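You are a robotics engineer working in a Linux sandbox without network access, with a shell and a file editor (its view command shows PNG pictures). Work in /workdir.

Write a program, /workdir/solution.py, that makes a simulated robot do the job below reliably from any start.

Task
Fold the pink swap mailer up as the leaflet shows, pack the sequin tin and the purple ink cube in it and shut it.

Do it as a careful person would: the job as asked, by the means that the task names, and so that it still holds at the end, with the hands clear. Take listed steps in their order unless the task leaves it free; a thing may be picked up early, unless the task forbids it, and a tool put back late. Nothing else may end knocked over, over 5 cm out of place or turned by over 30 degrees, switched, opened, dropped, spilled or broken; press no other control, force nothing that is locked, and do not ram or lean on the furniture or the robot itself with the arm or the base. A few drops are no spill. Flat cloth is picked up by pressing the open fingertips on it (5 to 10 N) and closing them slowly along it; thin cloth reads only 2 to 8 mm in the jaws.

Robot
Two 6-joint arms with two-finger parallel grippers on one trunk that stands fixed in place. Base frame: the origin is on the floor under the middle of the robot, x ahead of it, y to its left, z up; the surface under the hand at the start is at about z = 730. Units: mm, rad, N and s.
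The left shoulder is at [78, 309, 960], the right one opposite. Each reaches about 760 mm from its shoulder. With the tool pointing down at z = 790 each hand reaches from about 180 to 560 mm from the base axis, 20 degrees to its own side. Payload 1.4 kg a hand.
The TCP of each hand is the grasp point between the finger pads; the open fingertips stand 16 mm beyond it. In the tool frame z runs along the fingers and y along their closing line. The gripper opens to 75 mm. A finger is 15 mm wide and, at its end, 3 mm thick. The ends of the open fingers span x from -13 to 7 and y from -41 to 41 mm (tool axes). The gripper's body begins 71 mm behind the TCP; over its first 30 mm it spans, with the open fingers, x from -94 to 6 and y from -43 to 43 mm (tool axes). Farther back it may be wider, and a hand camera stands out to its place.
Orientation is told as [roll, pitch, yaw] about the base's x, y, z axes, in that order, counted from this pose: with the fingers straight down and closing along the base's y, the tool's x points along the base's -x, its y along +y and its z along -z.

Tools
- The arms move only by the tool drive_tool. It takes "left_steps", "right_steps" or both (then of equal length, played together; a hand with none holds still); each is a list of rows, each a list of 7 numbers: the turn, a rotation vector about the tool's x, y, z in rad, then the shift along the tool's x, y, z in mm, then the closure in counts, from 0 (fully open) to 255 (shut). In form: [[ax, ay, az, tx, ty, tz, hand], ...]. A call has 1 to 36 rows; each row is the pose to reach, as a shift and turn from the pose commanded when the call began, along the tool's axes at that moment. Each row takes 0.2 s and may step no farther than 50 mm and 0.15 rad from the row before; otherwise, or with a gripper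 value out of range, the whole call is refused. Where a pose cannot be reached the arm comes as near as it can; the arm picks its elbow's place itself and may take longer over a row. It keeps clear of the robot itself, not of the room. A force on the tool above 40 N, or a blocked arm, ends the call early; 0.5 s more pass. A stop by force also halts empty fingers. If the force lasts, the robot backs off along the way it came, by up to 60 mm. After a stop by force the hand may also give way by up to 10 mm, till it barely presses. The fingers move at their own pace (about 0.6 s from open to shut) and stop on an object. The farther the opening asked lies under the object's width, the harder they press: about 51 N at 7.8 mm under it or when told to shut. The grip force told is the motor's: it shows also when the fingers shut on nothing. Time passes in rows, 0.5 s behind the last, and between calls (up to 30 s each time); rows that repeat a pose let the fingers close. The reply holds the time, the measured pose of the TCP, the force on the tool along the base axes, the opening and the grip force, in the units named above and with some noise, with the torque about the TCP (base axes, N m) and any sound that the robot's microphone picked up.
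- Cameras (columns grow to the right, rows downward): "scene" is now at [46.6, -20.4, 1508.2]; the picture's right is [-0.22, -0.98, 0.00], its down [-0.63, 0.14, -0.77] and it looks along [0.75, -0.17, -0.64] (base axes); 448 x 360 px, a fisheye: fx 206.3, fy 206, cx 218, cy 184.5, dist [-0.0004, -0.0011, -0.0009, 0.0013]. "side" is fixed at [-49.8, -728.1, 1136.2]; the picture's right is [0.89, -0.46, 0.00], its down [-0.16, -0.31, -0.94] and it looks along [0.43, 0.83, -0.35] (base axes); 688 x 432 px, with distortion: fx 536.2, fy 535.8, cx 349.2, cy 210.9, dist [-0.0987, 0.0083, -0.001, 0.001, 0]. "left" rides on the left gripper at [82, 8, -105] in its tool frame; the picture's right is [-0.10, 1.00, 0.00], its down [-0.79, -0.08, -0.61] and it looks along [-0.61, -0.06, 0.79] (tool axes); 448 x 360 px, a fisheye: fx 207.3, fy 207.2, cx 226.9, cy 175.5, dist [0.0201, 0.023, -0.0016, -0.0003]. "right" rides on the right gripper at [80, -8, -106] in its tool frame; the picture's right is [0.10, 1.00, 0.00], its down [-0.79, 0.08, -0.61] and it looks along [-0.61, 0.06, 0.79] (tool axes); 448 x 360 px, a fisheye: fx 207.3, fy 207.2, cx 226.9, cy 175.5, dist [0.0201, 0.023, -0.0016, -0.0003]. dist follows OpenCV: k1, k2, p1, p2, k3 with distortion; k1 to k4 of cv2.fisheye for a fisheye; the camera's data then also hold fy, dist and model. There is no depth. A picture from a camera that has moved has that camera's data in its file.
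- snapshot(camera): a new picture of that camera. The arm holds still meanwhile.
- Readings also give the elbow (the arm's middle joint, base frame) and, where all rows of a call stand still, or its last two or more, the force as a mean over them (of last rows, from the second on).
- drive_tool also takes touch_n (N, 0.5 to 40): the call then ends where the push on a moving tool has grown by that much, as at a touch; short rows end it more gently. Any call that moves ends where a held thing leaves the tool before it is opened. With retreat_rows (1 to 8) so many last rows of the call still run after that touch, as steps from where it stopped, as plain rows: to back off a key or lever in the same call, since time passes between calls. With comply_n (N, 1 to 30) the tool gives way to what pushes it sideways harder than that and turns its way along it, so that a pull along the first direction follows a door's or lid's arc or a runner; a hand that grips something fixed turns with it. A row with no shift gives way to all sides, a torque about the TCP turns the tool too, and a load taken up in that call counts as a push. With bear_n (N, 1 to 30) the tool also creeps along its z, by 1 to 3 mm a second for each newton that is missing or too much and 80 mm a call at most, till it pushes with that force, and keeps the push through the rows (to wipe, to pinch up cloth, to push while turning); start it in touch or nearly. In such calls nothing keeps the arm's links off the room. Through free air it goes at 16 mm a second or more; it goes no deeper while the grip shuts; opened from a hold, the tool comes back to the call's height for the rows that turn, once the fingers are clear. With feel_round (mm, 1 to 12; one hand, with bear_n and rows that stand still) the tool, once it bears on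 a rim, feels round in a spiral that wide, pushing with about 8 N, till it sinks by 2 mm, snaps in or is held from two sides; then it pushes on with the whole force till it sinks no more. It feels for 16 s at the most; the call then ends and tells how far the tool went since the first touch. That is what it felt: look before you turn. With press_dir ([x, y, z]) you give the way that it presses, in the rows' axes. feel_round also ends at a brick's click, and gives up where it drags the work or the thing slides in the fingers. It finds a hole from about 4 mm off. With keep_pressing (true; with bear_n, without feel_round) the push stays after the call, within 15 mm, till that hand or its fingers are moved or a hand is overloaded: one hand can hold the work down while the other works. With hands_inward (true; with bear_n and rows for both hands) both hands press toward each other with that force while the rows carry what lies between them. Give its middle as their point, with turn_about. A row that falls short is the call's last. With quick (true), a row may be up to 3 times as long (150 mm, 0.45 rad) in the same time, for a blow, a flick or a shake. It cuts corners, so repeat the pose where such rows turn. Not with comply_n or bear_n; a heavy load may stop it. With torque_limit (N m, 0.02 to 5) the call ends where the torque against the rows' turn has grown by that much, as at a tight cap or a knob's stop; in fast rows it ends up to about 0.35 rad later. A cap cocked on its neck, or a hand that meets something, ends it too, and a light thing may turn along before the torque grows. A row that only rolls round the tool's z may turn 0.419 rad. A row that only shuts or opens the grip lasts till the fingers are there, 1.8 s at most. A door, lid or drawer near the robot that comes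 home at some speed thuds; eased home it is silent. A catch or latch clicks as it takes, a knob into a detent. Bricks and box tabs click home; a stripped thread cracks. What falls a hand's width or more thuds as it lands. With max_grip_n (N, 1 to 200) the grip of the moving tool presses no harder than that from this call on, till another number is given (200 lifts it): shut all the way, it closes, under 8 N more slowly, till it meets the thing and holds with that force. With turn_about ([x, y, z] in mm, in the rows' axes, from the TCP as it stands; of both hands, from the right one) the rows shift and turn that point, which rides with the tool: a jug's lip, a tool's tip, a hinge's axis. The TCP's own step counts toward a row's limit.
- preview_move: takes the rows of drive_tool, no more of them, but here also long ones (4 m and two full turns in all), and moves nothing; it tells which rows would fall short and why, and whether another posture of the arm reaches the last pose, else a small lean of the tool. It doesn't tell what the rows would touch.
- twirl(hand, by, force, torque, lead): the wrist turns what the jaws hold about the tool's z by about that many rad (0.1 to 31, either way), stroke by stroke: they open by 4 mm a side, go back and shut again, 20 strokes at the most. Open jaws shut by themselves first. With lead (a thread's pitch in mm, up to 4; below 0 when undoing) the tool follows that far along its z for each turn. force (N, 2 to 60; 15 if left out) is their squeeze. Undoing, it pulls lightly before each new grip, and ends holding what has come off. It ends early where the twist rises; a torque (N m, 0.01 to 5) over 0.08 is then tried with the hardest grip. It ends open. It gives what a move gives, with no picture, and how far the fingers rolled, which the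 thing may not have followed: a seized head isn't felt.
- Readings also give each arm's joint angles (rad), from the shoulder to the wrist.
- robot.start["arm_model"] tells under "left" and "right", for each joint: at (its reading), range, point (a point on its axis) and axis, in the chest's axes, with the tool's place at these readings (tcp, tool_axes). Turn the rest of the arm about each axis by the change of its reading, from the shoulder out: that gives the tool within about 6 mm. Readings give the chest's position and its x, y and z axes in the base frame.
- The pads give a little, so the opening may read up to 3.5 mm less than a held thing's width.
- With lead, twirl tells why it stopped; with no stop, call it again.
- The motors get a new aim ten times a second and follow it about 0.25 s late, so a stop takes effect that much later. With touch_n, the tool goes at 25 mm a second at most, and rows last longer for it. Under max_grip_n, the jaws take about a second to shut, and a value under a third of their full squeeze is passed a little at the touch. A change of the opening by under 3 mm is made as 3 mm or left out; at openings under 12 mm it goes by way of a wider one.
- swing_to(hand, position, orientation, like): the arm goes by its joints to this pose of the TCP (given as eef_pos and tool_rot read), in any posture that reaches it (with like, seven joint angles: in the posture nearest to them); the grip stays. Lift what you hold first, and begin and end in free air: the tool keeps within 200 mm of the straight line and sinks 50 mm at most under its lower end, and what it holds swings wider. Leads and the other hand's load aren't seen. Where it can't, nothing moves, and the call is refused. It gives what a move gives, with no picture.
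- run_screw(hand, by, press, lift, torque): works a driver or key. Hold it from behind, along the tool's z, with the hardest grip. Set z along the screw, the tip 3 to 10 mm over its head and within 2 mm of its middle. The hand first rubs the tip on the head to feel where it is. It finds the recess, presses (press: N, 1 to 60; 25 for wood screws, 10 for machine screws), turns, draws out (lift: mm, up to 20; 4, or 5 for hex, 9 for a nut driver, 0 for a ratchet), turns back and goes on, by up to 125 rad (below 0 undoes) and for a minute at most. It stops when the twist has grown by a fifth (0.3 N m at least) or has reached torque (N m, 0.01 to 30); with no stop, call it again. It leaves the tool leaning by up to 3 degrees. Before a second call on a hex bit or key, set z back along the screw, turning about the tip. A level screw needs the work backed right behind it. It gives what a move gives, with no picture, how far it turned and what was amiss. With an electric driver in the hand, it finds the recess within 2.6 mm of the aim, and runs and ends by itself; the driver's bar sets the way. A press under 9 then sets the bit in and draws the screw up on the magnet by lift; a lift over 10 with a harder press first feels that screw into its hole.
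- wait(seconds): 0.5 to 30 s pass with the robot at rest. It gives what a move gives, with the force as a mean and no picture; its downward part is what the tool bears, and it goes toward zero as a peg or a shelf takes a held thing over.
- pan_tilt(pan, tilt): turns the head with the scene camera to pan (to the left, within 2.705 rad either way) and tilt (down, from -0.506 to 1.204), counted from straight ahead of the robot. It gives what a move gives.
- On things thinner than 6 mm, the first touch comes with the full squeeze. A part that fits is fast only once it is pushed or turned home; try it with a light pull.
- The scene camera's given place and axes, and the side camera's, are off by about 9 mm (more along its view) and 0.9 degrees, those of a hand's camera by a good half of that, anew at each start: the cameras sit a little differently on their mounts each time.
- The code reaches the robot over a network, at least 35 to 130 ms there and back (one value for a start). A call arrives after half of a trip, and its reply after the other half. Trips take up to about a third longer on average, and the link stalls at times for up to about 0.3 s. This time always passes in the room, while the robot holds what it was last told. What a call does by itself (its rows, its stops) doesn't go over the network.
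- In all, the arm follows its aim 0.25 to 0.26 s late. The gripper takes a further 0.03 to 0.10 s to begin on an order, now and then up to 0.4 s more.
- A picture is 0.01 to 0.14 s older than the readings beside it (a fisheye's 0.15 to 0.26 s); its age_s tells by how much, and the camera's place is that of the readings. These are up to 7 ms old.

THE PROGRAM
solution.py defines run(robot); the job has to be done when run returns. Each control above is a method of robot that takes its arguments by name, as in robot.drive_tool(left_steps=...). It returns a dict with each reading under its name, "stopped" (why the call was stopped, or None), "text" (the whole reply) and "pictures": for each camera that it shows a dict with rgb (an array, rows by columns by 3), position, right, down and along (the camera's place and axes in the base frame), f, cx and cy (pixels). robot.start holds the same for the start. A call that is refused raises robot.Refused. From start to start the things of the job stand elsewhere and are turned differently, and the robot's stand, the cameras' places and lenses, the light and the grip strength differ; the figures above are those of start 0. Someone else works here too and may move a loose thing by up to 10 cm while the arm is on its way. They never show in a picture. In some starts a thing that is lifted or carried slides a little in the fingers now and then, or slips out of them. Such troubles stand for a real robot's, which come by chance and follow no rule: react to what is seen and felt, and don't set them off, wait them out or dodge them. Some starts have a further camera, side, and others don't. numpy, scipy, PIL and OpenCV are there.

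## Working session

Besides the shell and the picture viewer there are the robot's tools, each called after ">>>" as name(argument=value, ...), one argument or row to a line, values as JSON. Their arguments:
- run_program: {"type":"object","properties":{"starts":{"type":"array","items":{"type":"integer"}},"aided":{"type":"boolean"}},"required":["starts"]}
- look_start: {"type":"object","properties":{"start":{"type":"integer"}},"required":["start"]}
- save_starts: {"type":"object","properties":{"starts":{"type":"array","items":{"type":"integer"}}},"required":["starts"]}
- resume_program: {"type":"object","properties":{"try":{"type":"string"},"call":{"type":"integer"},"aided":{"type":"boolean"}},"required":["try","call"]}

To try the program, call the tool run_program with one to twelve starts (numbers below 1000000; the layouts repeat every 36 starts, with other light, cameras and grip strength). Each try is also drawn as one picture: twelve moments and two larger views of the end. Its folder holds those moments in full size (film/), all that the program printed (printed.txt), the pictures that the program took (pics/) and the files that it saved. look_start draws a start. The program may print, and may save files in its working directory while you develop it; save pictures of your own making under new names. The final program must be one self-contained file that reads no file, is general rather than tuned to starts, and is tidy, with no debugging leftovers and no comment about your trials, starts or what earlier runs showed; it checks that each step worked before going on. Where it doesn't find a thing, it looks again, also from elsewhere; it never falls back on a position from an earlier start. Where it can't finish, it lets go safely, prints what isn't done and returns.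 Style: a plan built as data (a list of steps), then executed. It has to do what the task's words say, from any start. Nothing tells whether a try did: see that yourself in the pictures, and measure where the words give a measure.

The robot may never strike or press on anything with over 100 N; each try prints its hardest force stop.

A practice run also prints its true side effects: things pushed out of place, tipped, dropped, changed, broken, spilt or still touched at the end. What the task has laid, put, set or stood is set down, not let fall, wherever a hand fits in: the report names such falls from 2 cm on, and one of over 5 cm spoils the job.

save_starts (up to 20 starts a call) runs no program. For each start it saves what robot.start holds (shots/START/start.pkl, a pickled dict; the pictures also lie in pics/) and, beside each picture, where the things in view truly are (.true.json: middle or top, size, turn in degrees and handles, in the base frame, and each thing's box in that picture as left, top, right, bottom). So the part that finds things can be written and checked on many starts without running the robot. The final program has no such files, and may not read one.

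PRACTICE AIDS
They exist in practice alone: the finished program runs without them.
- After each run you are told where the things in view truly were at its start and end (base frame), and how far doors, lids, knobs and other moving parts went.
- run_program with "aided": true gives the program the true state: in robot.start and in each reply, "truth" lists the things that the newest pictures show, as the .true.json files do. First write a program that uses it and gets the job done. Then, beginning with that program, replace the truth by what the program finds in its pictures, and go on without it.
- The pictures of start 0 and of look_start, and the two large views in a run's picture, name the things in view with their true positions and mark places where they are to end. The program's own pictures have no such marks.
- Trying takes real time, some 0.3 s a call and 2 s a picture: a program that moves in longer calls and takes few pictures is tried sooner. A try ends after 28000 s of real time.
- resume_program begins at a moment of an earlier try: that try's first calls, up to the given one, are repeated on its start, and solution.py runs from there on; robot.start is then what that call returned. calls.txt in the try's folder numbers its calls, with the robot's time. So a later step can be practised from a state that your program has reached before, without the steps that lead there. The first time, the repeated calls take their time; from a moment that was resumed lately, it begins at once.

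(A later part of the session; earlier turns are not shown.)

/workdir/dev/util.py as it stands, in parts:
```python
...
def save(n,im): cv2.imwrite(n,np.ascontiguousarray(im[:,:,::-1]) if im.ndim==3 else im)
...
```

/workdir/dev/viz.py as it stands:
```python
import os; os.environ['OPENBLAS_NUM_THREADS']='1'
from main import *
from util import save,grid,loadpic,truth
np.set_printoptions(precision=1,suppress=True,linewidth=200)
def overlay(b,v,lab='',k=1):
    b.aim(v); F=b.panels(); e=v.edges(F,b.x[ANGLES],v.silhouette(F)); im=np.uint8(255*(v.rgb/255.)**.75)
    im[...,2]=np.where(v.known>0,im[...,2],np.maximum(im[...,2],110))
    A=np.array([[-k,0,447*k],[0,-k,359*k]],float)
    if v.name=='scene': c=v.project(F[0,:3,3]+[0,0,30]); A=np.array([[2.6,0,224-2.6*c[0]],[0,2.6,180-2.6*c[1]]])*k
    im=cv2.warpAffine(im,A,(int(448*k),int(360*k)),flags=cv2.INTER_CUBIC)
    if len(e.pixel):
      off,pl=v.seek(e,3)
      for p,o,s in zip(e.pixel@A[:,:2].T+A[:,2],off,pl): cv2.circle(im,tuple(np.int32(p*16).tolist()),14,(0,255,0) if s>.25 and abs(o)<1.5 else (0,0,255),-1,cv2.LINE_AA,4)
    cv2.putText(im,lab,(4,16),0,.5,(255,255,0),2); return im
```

View /workdir/runs/103_start4019/film.png

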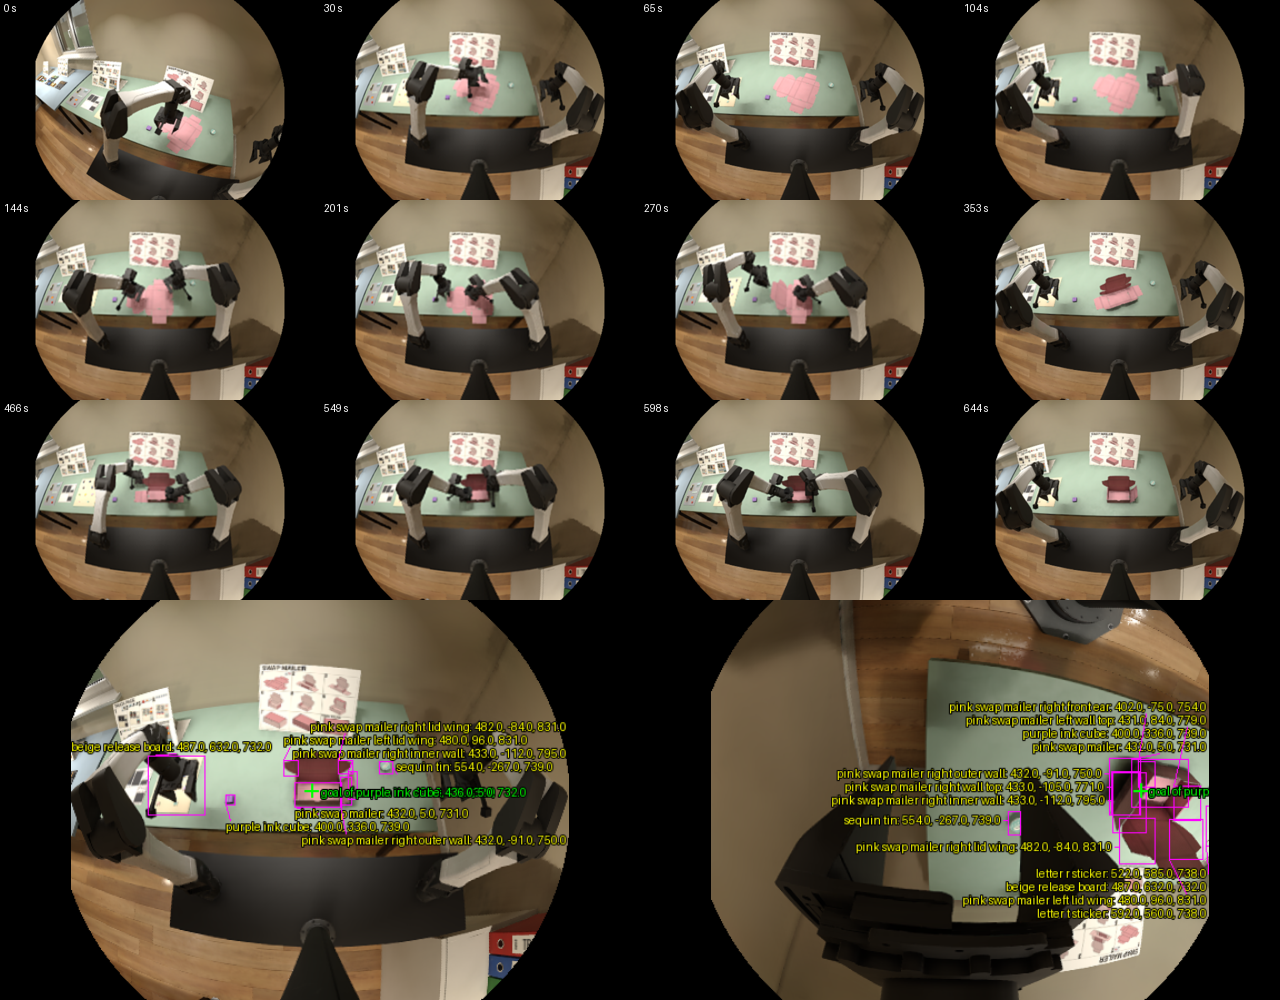

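```bash
cd /workdir && ls runs/103_start4019 && cat runs/103_start4019/printed.txt && ls runs/103_start4019/pics | grep png | tail -50 | tr '\n' ' ' && tail -120 runs/103_start4019/calls.txt | cut -c1-170; cat dev/wrap.py
```

```text
calls.txt
film
film.png
pics
printed.txt
solution.py
roll the right side wall over and lock it: it did not come out as it should
roll the right side wall over and lock it: it did not come out as it should
roll the right side wall over and lock it: it did not come out as it should
Not done: roll the right side wall over and lock it; fold the right wing; fold the left wing; fold the tuck flap; make room in front of the mailer; pack the sequin tin; pack the ink cube; bend the lid forward; shut the lid
195_scene.png 207_left.png 208_right.png 209_scene.png 222_left.png 223_right.png 224_scene.png 227_left.png 228_right.png 229_scene.png 232_left.png 238_left.png 239_right.png 246_left.png 247_right.png 254_left.png 255_right.png 262_left.png 263_right.png 264_scene.png 267_right.png 273_left.png 274_right.png 281_left.png 282_right.png 288_left.png 289_right.png 295_left.png 296_right.png 303_left.png 314_left.png 315_right.png 322_left.png 323_right.png 325_scene.png 328_left.png 334_left.png 335_right.png 342_right.png 353_left.png 354_right.png 355_scene.png 359_right.png 370_left.png 371_right.png 372_scene.png 376_right.png 387_left.png 388_right.png 389_scene.png 234 422.2 s drive_tool
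235 424.0 s drive_tool
236 425.8 s drive_tool
237 427.2 s wait
238 427.2 s snapshot
239 427.3 s snapshot
240 432.6 s drive_tool
241 439.1 s drive_tool
242 441.4 s drive_tool
243 445.1 s drive_tool
244 446.5 s wait
245 446.5 s snapshot
246 446.6 s snapshot
247 449.3 s drive_tool
248 455.1 s drive_tool
249 457.5 s drive_tool
250 459.1 s drive_tool
251 460.5 s wait
252 460.5 s snapshot
253 460.6 s snapshot
254 465.7 s drive_tool
255 470.1 s drive_tool
256 471.7 s drive_tool
257 473.1 s wait
258 473.1 s snapshot
259 473.2 s snapshot
260 475.3 s drive_tool
261 476.5 s drive_tool
262 477.9 s drive_tool
263 479.0 s drive_tool
264 481.6 s drive_tool
265 483.0 s wait
266 483.0 s snapshot
267 487.7 s drive_tool
268 493.9 s drive_tool
269 495.9 s drive_tool
270 497.3 s drive_tool
271 500.1 s drive_tool
272 501.9 s drive_tool
273 503.4 s drive_tool
274 504.8 s drive_tool
275 506.2 s wait
276 506.2 s snapshot
277 506.3 s snapshot
278 507.2 s drive_tool
279 508.9 s drive_tool
280 510.2 s drive_tool
281 514.3 s drive_tool
282 518.4 s drive_tool
283 519.7 s wait
284 519.8 s snapshot
285 519.9 s snapshot
286 520.0 s snapshot
287 524.6 s drive_tool
288 526.0 s wait
289 526.1 s snapshot
290 527.1 s drive_tool
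291 528.1 s drive_tool
292 529.7 s drive_tool
293 530.7 s drive_tool
294 532.0 s wait
295 532.1 s snapshot
296 532.2 s snapshot
297 536.2 s drive_tool
298 537.3 s drive_tool
299 538.7 s drive_tool
300 539.9 s drive_tool
301 542.5 s drive_tool
302 543.9 s wait
303 543.9 s snapshot
304 548.6 s drive_tool
305 554.8 s drive_tool
306 556.4 s drive_tool
307 557.7 s drive_tool
308 560.5 s drive_tool
309 562.4 s drive_tool
310 564.0 s drive_tool
311 565.3 s drive_tool
312 566.7 s wait
313 566.8 s snapshot
314 566.8 s snapshot
315 566.9 s snapshot
316 571.8 s drive_tool
317 574.1 s drive_tool
318 575.5 s wait
319 575.6 s snapshot
320 580.2 s drive_tool
321 586.4 s drive_tool
322 588.0 s drive_tool
323 589.4 s drive_tool
324 592.2 s drive_tool
325 593.9 s drive_tool
326 595.5 s drive_tool
327 596.9 s drive_tool
328 598.3 s wait
329 598.3 s snapshot
330 598.4 s snapshot
331 598.5 s snapshot
332 602.4 s drive_tool
333 604.8 s drive_tool
334 606.1 s wait
335 606.2 s snapshot
336 610.9 s drive_tool
337 617.0 s drive_tool
338 619.2 s drive_tool
339 620.5 s drive_tool
340 623.3 s drive_tool
341 625.1 s drive_tool
342 627.5 s drive_tool
343 628.9 s drive_tool
344 630.3 s wait
345 630.4 s snapshot
346 630.4 s snapshot
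347 630.5 s snapshot
348 632.5 s drive_tool
349 633.2 s drive_tool
350 634.8 s drive_tool
351 636.2 s drive_tool
352 640.3 s drive_tool
353 644.1 s drive_tool
import sys; sys.path.insert(0,'/workdir/dev')
import harness
def run(robot): harness.run(robot)
```

```bash
cd /workdir && python3 - <<'E'
from PIL import Image, ImageDraw
names="303_left 334_left 335_right 342_right 353_left 354_right 359_right 370_left 371_right".split()
W=Image.new('RGB',(448*3,360*3))
for k,n in enumerate(names):
    im=Image.open(f'runs/103_start4019/pics/{n}.png').convert('RGB'); ImageDraw.Draw(im).text((5,5),n,fill='yellow'); W.paste(im,(448*(k%3),360*(k//3)))
W.save('/tmp/m.png')
E
```

```text
(no output)
```

View /tmp/m.png

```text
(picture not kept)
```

```bash
cd /workdir && cat dev/harness.py
```

```text
"""dev wrapper: logs truth beside each look, keeps overlays and checkpoints"""
import sys,pickle,time,traceback,os
from viz import *
import main
SH={'front wall':'front','back wall':'back','lid':'lid','tuck flap':'tuck'}
for s in HANDS: SH.update({s+' '+k:(s+' '+v).replace(' ','_') for k,v in {'front ear':'front ear','back ear':'back ear','lid wing':'wing','outer wall':'outer','wall top':'top','inner wall':'inner'}.items()})
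ab=lambda k:''.join(w[0] for w in k.split('_')).upper()
class Spy:
    def __init__(s,robot,n=0): s.r=robot; s.n=n; s.start=robot.start; s.Refused=robot.Refused; s.T={}; s.pics=0; s.t=0
    def __getattr__(s,k):
        def f(**a):
            r=getattr(s.r,k)(**a); s.n+=1; s.pics+=k=='snapshot'; s.t=r.get('t',s.t)
            if k=='snapshot': s.T.update({t['name']:t for t in r.get('truth',[])})
            if r.get('heard'): log('HEARD',r['heard'])
            if r.get('stopped'): log('STOP',r['stopped'])
            return r
        return f
import copyreg
def thing(n): return TIN if 'tin' in n else CUBE
copyreg.pickle(Thing,lambda t:(thing,(t.name,)))
LOG=None; spy=None
def log(*a): LOG.write(f'{spy.n} '+' '.join(map(str,a))+'\n'); LOG.flush()
def where(d=2):
    f=sys._getframe(d); return f'{f.f_code.co_name}:{f.f_lineno}'
look0=Job.look; move0=Arms.move; count=0
def look(job,*a,**k):
    global count
    spy.T={}; V=[]; view0=job.view; job.view=lambda c:(V.append(view0(c)),V[-1])[1]; err=None; b=job.belief; S=[]
    pre=pickle.dumps(b); up=b.update; b.update=lambda *a:(r:=up(*a),S.append(round(float(r[0]),2)))[0]
    try: r=look0(job,*a,**k)
    except Trouble as e: err=e
    del job.view,b.update
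    m=spy.T.get('pink swap mailer'); tr={SH[n[17:]]:t['now'] for n,t in spy.T.items() if n[17:] in SH and 'now' in t}
    d=b.x[PLACE]-[*m['centre'][:2],m['yaw']] if m else np.zeros(3); d[2]=wrap(d[2])
    ang=' '.join(f"{ab(c)}={b[c]:.0f}"+(f"/{tr[c]:.0f}" if c in tr else '')+('!' if c in tr and abs(tr[c]-b[c])>6 else '') for c in CREASES if c not in b.settled or abs(tr.get(c,b[c])-b[c])>6)
    log('look',where(),''.join(v.name[0] for v in V),S,b.x[PLACE].round(),'d',d,f"tilt{m['tilt']}" if m and m['tilt'] else '',ang,'FAIL' if err else '')
    os.makedirs('ov',exist_ok=True); save(f'ov/{spy.n:04d}.jpg',np.hstack([overlay(b,v,f'{spy.n} {where()}') for v in V]))
    pickle.dump((pre,[(v.name,v.q,v.data,np.packbits(v.known>0)) for v in V],a,k,bool(job.holders),m,tr),open(f'ov/{spy.n:04d}.pkl','wb'))
    if err: raise err
    return r
def move(arms,paths,*a,**k):
    w=where()
    try: move0(arms,paths,*a,**k)
    except Trouble as e: log('move',w,'TROUBLE',e); raise
    R=arms.belief.box[:3,:3].T
    log('move',w,*[f"{h[0]} lag {R@arms.lag(h)} F {R@arms.reply[h+'_force']} g {arms.opening(h)}" for h in paths])
    if w.split(':')[0] in TELL: tell(None)
TELL=[]
sight0=Thing.sightings
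def sight(t,v,cells):
    R=list(sight0(t,v,cells)); tr=spy.T.get({TIN:'sequin tin',CUBE:'purple ink cube'}[t])
    log('see',where(),t.name,v.name[0],*[f'{s:.2f}{p.round()}' for s,p in R[:2]],'true',tr and (tr['centre'],tr['tilt']))
    if tr: os.makedirs('ov',exist_ok=True); pickle.dump([(f'{spy.n}{v.name[0]}',t,(v.name,v.data,v.T,np.packbits(v.known>0)),np.array(tr['centre'][:2]),cells)],open(f'ov/item{spy.n}{v.name[0]}.pkl','wb'))
    return iter(R)
swing0=Arms.swing; JOB=[None]
def swing(arms,hand,legs):
    j=JOB[0]; P=j.belief.panels(); C=[j.clearance(hand,q,g,P) for a,b,g in legs for q in np.linspace(a,b,2+int(abs(np.subtract(a,b))@SWAY/12))]
    for i,c in enumerate(np.array(C).T):
        if min(c)<5: log("TIGHT",where(3),hand[0],(["table","back"]+["thing"]*len(j.things)+["card"]*j.found+["ped","arms","arms2"])[i],"start %.0f min %.0f end %.0f"%(c[0],min(c),c[-1]))
    swing0(arms,hand,legs)
init0=View.__init__
def init(v,name,data,q=None): init0(v,name,data,q); v.data=data
def run(robot,resume=None,until=None,extra=None,first=None):
    global LOG,spy
    View.__init__=init; Arms.swing=swing; Thing.sightings=sight; Job.look=look; Arms.move=move; LOG=open('log.txt','w'); spy=Spy(robot); job=Job(spy); k0=0; t0=time.time()
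    main.print=lambda *a:(log('PRINT',*a),print(spy.n,*a))
    if resume:
        job,k0,spy.n=pickle.load(open(f'/workdir/runs/{resume[0]}/ck_{resume[1]}.pkl','rb')); job.robot=job.arms.robot=spy
        job.things={thing(t.name):p for t,p in job.things.items()}
        for k,v in vars(Job(spy)).items(): vars(job).setdefault(k,v)
    JOB[0]=job
    for k,step in enumerate(PLAN):
        if k<(k0 if first is None else first): continue
        log('STEP',k,step.name)
        bad=main.carry_out(job,step)
        if bad: print('FAILED',k,step.name); break
        job.robot=job.arms.robot=None; pickle.dump((job,k+1,spy.n),open(f'ck_{spy.n}.pkl','wb')); job.robot=job.arms.robot=spy
        if k==until: break
    if extra: extra(job)
    log('END',f'sim {spy.t:.0f} real {time.time()-t0:.0f} cpu {time.process_time():.0f} pics {spy.pics}')
def tell(job,lab='',cam='scene'):
    spy.T={}; spy.snapshot(camera=cam); m=spy.T.get('pink swap mailer')
    log('TRUE',lab,m and (m['centre'],m['yaw'],m['tilt']),' '.join(f"{ab(SH[n[17:]])}={t['now']:.0f}" for n,t in spy.T.items() if n[17:] in SH and 'now' in t and (abs(t['now']-89.5)>2 or SH[n[17:]] in('lid','tuck'))))
def ck(job,k=99):
    job.robot=job.arms.robot=None; pickle.dump((job,k,spy.n),open(f'ck_{spy.n}.pkl','wb')); job.robot=job.arms.robot=spy; log('CK')
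def auto(robot,runs,**k):
    """resume from whichever checkpoint of those runs matches robot.start"""
    import glob
    best=None
    for f in glob.glob(f'/workdir/runs/{runs}*/ck_*.pkl'):
        r=pickle.load(open(f,'rb'))[0].arms.reply
        d=abs(r['t']-robot.start['t'])+sum(np.linalg.norm(np.subtract(r[h+'_eef_pos'],robot.start[h+'_eef_pos'])) for h in HANDS)
        if best is None or d<best[0]: best=(d,f)
    p=best[1].split('/'); print('resume',p[-2],p[-1],round(best[0],2))
    run(robot,resume=(p[-2],int(p[-1][3:-4])),**k)
```

```bash
cd /workdir && sed -n '/STEP 17/,/STEP 19/p' runs/100_start2039/log.txt | cut -c1-260; cat > solution.py <<'E'
import sys; sys.path.insert(0,'/workdir/dev')
import harness
harness.TELL=['roll_side']
def run(robot): harness.run(robot,until=18)
E
```

```text
259 STEP 17 roll the left side wall over and lock it
261 move straighten_back:1503 l lag [2.2 3.4 1.8] F [0.1 1.9 0.5] g 0.0
262 move straighten_back:1504 l lag [-0.9  0.3 -1.2] F [ 0.4 -1.7  0.5] g 0.0
265 look straighten_back:1505 lr [0.97] [416.   0. -90.] d [-7.6  0.  -0.1]  F=93/92 B=91/92 L=5/6 T=-0 LFE=90 LBE=86/81 RFE=83/86 RBE=86/82 
267 move roll_side:1524 r lag [ 0.8 -1.8  0.4] F [-1.2  1.7 -0.1] g 1.6
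268 move roll_side:1525 l lag [2.6 1.8 2.3] F [-2.7  0.9  0.7] g 0.0
269 move roll_side:1526 r lag [ 1.2 -0.3 -1.6] F [ 1.5 -0.9  1.6] g 1.6 l lag [1.6 0.8 2.5] F [-1.8  1.1 -1. ] g 0.0
270 move roll_side:1532 l lag [-0.5  3.  -0.5] F [-0.6 -0.4  0.1] g 29.8
272 look roll_side:1533 l [0.96] [418.  -2. -91.] d [-10.4  -2.1   0.3]  F=92/90 B=86 L=2 T=-0 LFE=90/90 LBE=82/90! LO=90/90 LT=9/7 LI=4/6 RFE=87/86 RBE=83/82 
273 move roll_side:1536 l lag [-0.3  6.3  2.2] F [-0.   0.1  2.2] g 32.8
274 move roll_side:1538 l lag [-1.4 -0.8 -3.1] F [-0.3 -1.   0.8] g 25.8
275 move roll_side:1541 l lag [-2.7 -3.3 -3.4] F [-0.3 -0.2  2.8] g 5.8
277 HEARD click
277 move roll_side:1543 l lag [-1.9  0.4  0.5] F [ 0.8  0.2 11.5] g 6.2
278 move let_go:1026 l lag [-2.6 -3.  -2.5] F [-0.9 -1.2  0.2] g 6.2
280 move let_go:1031 l lag [-0.  -0.3  1.3] F [-0.3  0.9 -0.9] g 28.4
283 look roll_side:1548 lr [0.91] [423.  -3. -91.] d [-9.8  0.6 -0.1]  L=5 T=-1 RFE=85/86 RBE=83/82 
283 STEP 18 roll the right side wall over and lock it
284 move let_go:1026 r lag [-0.2 -2.7 -2. ] F [0.1 1.2 0.1] g 1.6
286 move let_go:1031 r lag [-0.2  2.8  2.5] F [-0.7 -0.3 -1.5] g 23.6
292 look bring_to_station:1446 lrs [0.98] [422.  -2. -91.] d [-8.8 -0.2  0.2]  L=5 T=-0 RFE=84/86 RBE=84 
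295 look bring_to_station:1451 l [0.95] [423.  -3. -91.] d [-8.4 -0.7  0.2]  L=4/6 T=-0/-1 RFE=86/86 RBE=83/82 
297 move bring_to_station:1454 l lag [ 0.1 -0.1 -1.7] F [-0.3 -1.2  1.7] g 40.0
299 move bring_to_station:1457 l lag [-1.4 -3.8 -2. ] F [1.6 2.4 0.1] g 1.6
302 look bring_to_station:1459 lr [0.98] [423.  -2. -91.] d [-8.9 -0.3  0.1] tilt1 L=5/6 T=0/-1 RFE=85/86 RBE=85/82 
304 move roll_side:1524 l lag [0.8 3.  4.2] F [-0.2  1.  -0.3] g 1.6
305 move roll_side:1525 r lag [-0.2  1.6  0.9] F [ 0.7  0.9 -2. ] g 0.0
306 move roll_side:1526 l lag [-0.   1.5 -1.3] F [-1.8 -1.2  3. ] g 1.6 r lag [-1.1  0.5  2.8] F [ 1.7  0.7 -0.8] g 0.0
307 move roll_side:1532 r lag [-1.6  1.6  2.3] F [ 1.8 -0.9  0.8] g 29.8
309 look roll_side:1533 r [0.94] [420.   1. -90.] d [-7.5  0.3  0.6]  L=4 T=-0 RFE=84/89 RBE=85/89 RO=89/89 RT=7/6 RI=5/6 
310 move roll_side:1536 r lag [-20.1 -15.6  -6.4] F [5.8 1.3 3.2] g 32.2
311 move roll_side:1538 r lag [-20.3 -15.  -25.1] F [ 6.6 -2.4 11. ] g 25.6
312 move roll_side:1541 r lag [ -4.8 -12.2 -14.6] F [ 1.5 -0.7  3.2] g 1.8
314 move roll_side:1543 r lag [-17.4   1.    3.9] F [ 1.3  1.2 12.4] g 1.8
315 move let_go:1026 r lag [-16.5  -0.5   1.3] F [1.8 1.8 0.8] g 1.8
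317 move let_go:1031 r lag [-6.3 -2.3  1.9] F [-0.7  1.5 -0.1] g 23.6
321 look roll_side:1550 lrs [0.81] [424.   8. -89.] d [-9.3  2.1 -0.1]  L=3 T=1 RFE=88/90 RBE=85/90 RO=92/90 RT=10/20! RI=12/1! 
321 PRINT roll the right side wall over and lock it: it did not come out as it should
321 TIGHT roll_side:1528 r card start 1 min 0 end 78
323 move roll_side:1532 r lag [-0.4  2.   0.7] F [ 0.2 -1.   1. ] g 30.0
325 look roll_side:1533 r [0.94] [424.   6. -89.] d [-8.1  1.4 -0.2]  L=3 T=2 RFE=84/89 RBE=84/89 RO=89/87 RT=13/23! RI=9/2! 
326 move roll_side:1536 r lag [2.  3.  1.2] F [ 0.4 -1.1  2. ] g 33.2
327 move roll_side:1538 r lag [-0.2 -1.7 -1.2] F [ 0.5 -0.4  1.4] g 26.2
328 move roll_side:1541 r lag [-0.8 -2.4 -1.6] F [ 0.6 -0.9  2.5] g 5.8
330 HEARD click
330 move roll_side:1543 r lag [-2.   0.2  0.8] F [-0.4 -0.2 12.3] g 6.2
331 move let_go:1026 r lag [-1.1 -2.2 -1.7] F [-0.3 -0.6  0.5] g 6.2
333 move let_go:1031 r lag [ 0.  -1.   1.5] F [ 1.1 -0.4 -0.2] g 28.4
336 look roll_side:1548 lr [0.89] [423.   6. -89.] d [-8.6  1.1 -0.4]  L=3 T=2 
336 STEP 19 fold the right wing
```

>>> run_program(
  starts=[4019],
  aided=true,
)

```text
start 4019: the program ran to its end; ended at 578 s after 330 calls; force stops 0; side effects: swap box front is still touched; picture: runs/104_start4019/film.png
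truly, at the start (base frame, mm): pink swap mailer middle [477.0, -35.0, 731.0], turned -21.0 degrees; sequin tin middle [533.0, -250.0, 739.0], turned 145.0 degrees; pink swap mailer inside top [479.0, -32.0, 732.0], turned -21.0 degrees; purple ink cube middle [419.0, 236.0, 739.0], turned 174.0 degrees; pink swap mailer left inner wall middle [331.0, 21.0, 731.0], turned to -0.0 degrees (shut 90.0, open 0.0); pink swap mailer left wall top middle [355.0, 12.0, 731.0], turned to -0.0 degrees (shut 90.0, open 0.0); pink swap mailer left back ear middle [410.0, 69.0, 731.0], turned to 0.0 degrees (shut 90.0, open 0.0); pink swap mailer left outer wall middle [379.0, 2.0, 731.0], turned to -0.0 degrees (shut 90.0, open 0.0); pink swap mailer left lid wing middle [448.0, 138.0, 731.0], turned to 0.0 degrees (shut 90.0, open 0.0); pink swap mailer left front ear middle [357.0, -68.0, 731.0], turned to -0.0 degrees (shut 90.0, open 0.0); pink swap mailer back wall middle [504.0, 35.0, 731.0], turned to -0.0 degrees (shut 90.0, open 0.0); pink swap mailer lid middle [531.0, 103.0, 731.0], turned to -0.0 degrees (shut 90.0, open 0.0); pink swap mailer front wall middle [450.0, -105.0, 731.0], turned to 0.0 degrees (shut 90.0, open 0.0); pink swap mailer tuck flap middle [557.0, 169.0, 731.0], turned to -0.0 degrees (shut 90.0, open 0.0); pink swap mailer right back ear middle [597.0, -3.0, 731.0], turned to 0.0 degrees (shut 90.0, open 0.0); pink swap mailer right lid wing middle [616.0, 73.0, 731.0], turned to 0.0 degrees (shut 90.0, open 0.0)
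truly, at the end (base frame, mm): pink swap mailer middle [428.0, 8.0, 731.0], turned -89.0 degrees; sequin tin middle [553.0, -267.0, 739.0], turned 139.0 degrees; pink swap mailer inside top [432.0, 8.0, 732.0], turned -89.0 degrees; purple ink cube middle [399.0, 336.0, 739.0], turned -175.0 degrees; pink swap mailer left front ear middle [398.0, 86.0, 754.0], turned to 89.4 degrees (shut 90.0, open 0.0); pink swap mailer right wall top middle [429.0, -71.0, 779.0], turned to 89.0 degrees (shut 90.0, open 0.0); pink swap mailer left wall top middle [427.0, 87.0, 779.0], turned to 88.8 degrees (shut 90.0, open 0.0); pink swap mailer front wall middle [377.0, 7.0, 755.0], turned to 89.0 degrees (shut 90.0, open 0.0); pink swap mailer left inner wall middle [427.0, 84.0, 756.0], turned to 90.3 degrees (shut 90.0, open 0.0); pink swap mailer right front ear middle [399.0, -71.0, 754.0], turned to 89.4 degrees (shut 90.0, open 0.0); pink swap mailer left outer wall middle [427.0, 89.0, 755.0], turned to 89.4 degrees (shut 90.0, open 0.0); pink swap mailer right inner wall middle [429.0, -68.0, 756.0], turned to 90.2 degrees (shut 90.0, open 0.0); pink swap mailer right outer wall middle [429.0, -73.0, 755.0], turned to 89.4 degrees (shut 90.0, open 0.0); pink swap mailer left back ear middle [457.0, 87.0, 754.0], turned to 89.4 degrees (shut 90.0, open 0.0); pink swap mailer right back ear middle [458.0, -70.0, 754.0], turned to 89.4 degrees (shut 90.0, open 0.0); pink swap mailer right lid wing middle [480.0, -82.0, 831.0], turned to 0.1 degrees (shut 90.0, open 0.0)
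truly, parts that move: pink swap mailer left inner wall turns from 90 (shut) to 0 (open) degrees: -0 at the start, -0.2 to 105.5 on the way, 90.3 at the end; pink swap mailer left wall top turns from 90 (shut) to 0 (open) degrees: -0 at the start, -0.3 to 101.2 on the way, 88.8 at the end; pink swap mailer left back ear turns from 90 (shut) to 0 (open) degrees: 0 at the start, -37.8 to 145.8 on the way, 89.4 at the end; pink swap mailer left outer wall turns from 90 (shut) to 0 (open) degrees: -0 at the start, -0 to 90.4 on the way, 89.4 at the end; pink swap mailer left lid wing turns from 90 (shut) to 0 (open) degrees: 0 at the start, 0 to 0.1 on the way, 0.1 at the end; pink swap mailer left front ear turns from 90 (shut) to 0 (open) degrees: -0 at the start, -0 to 155.4 on the way, 89.4 at the end; pink swap mailer back wall turns from 90 (shut) to 0 (open) degrees: -0 at the start, -0.1 to 152 on the way, 88.3 at the end; pink swap mailer lid turns from 90 (shut) to 0 (open) degrees: -0 at the start, -6.1 to 45.4 on the way, 4.3 at the end
```

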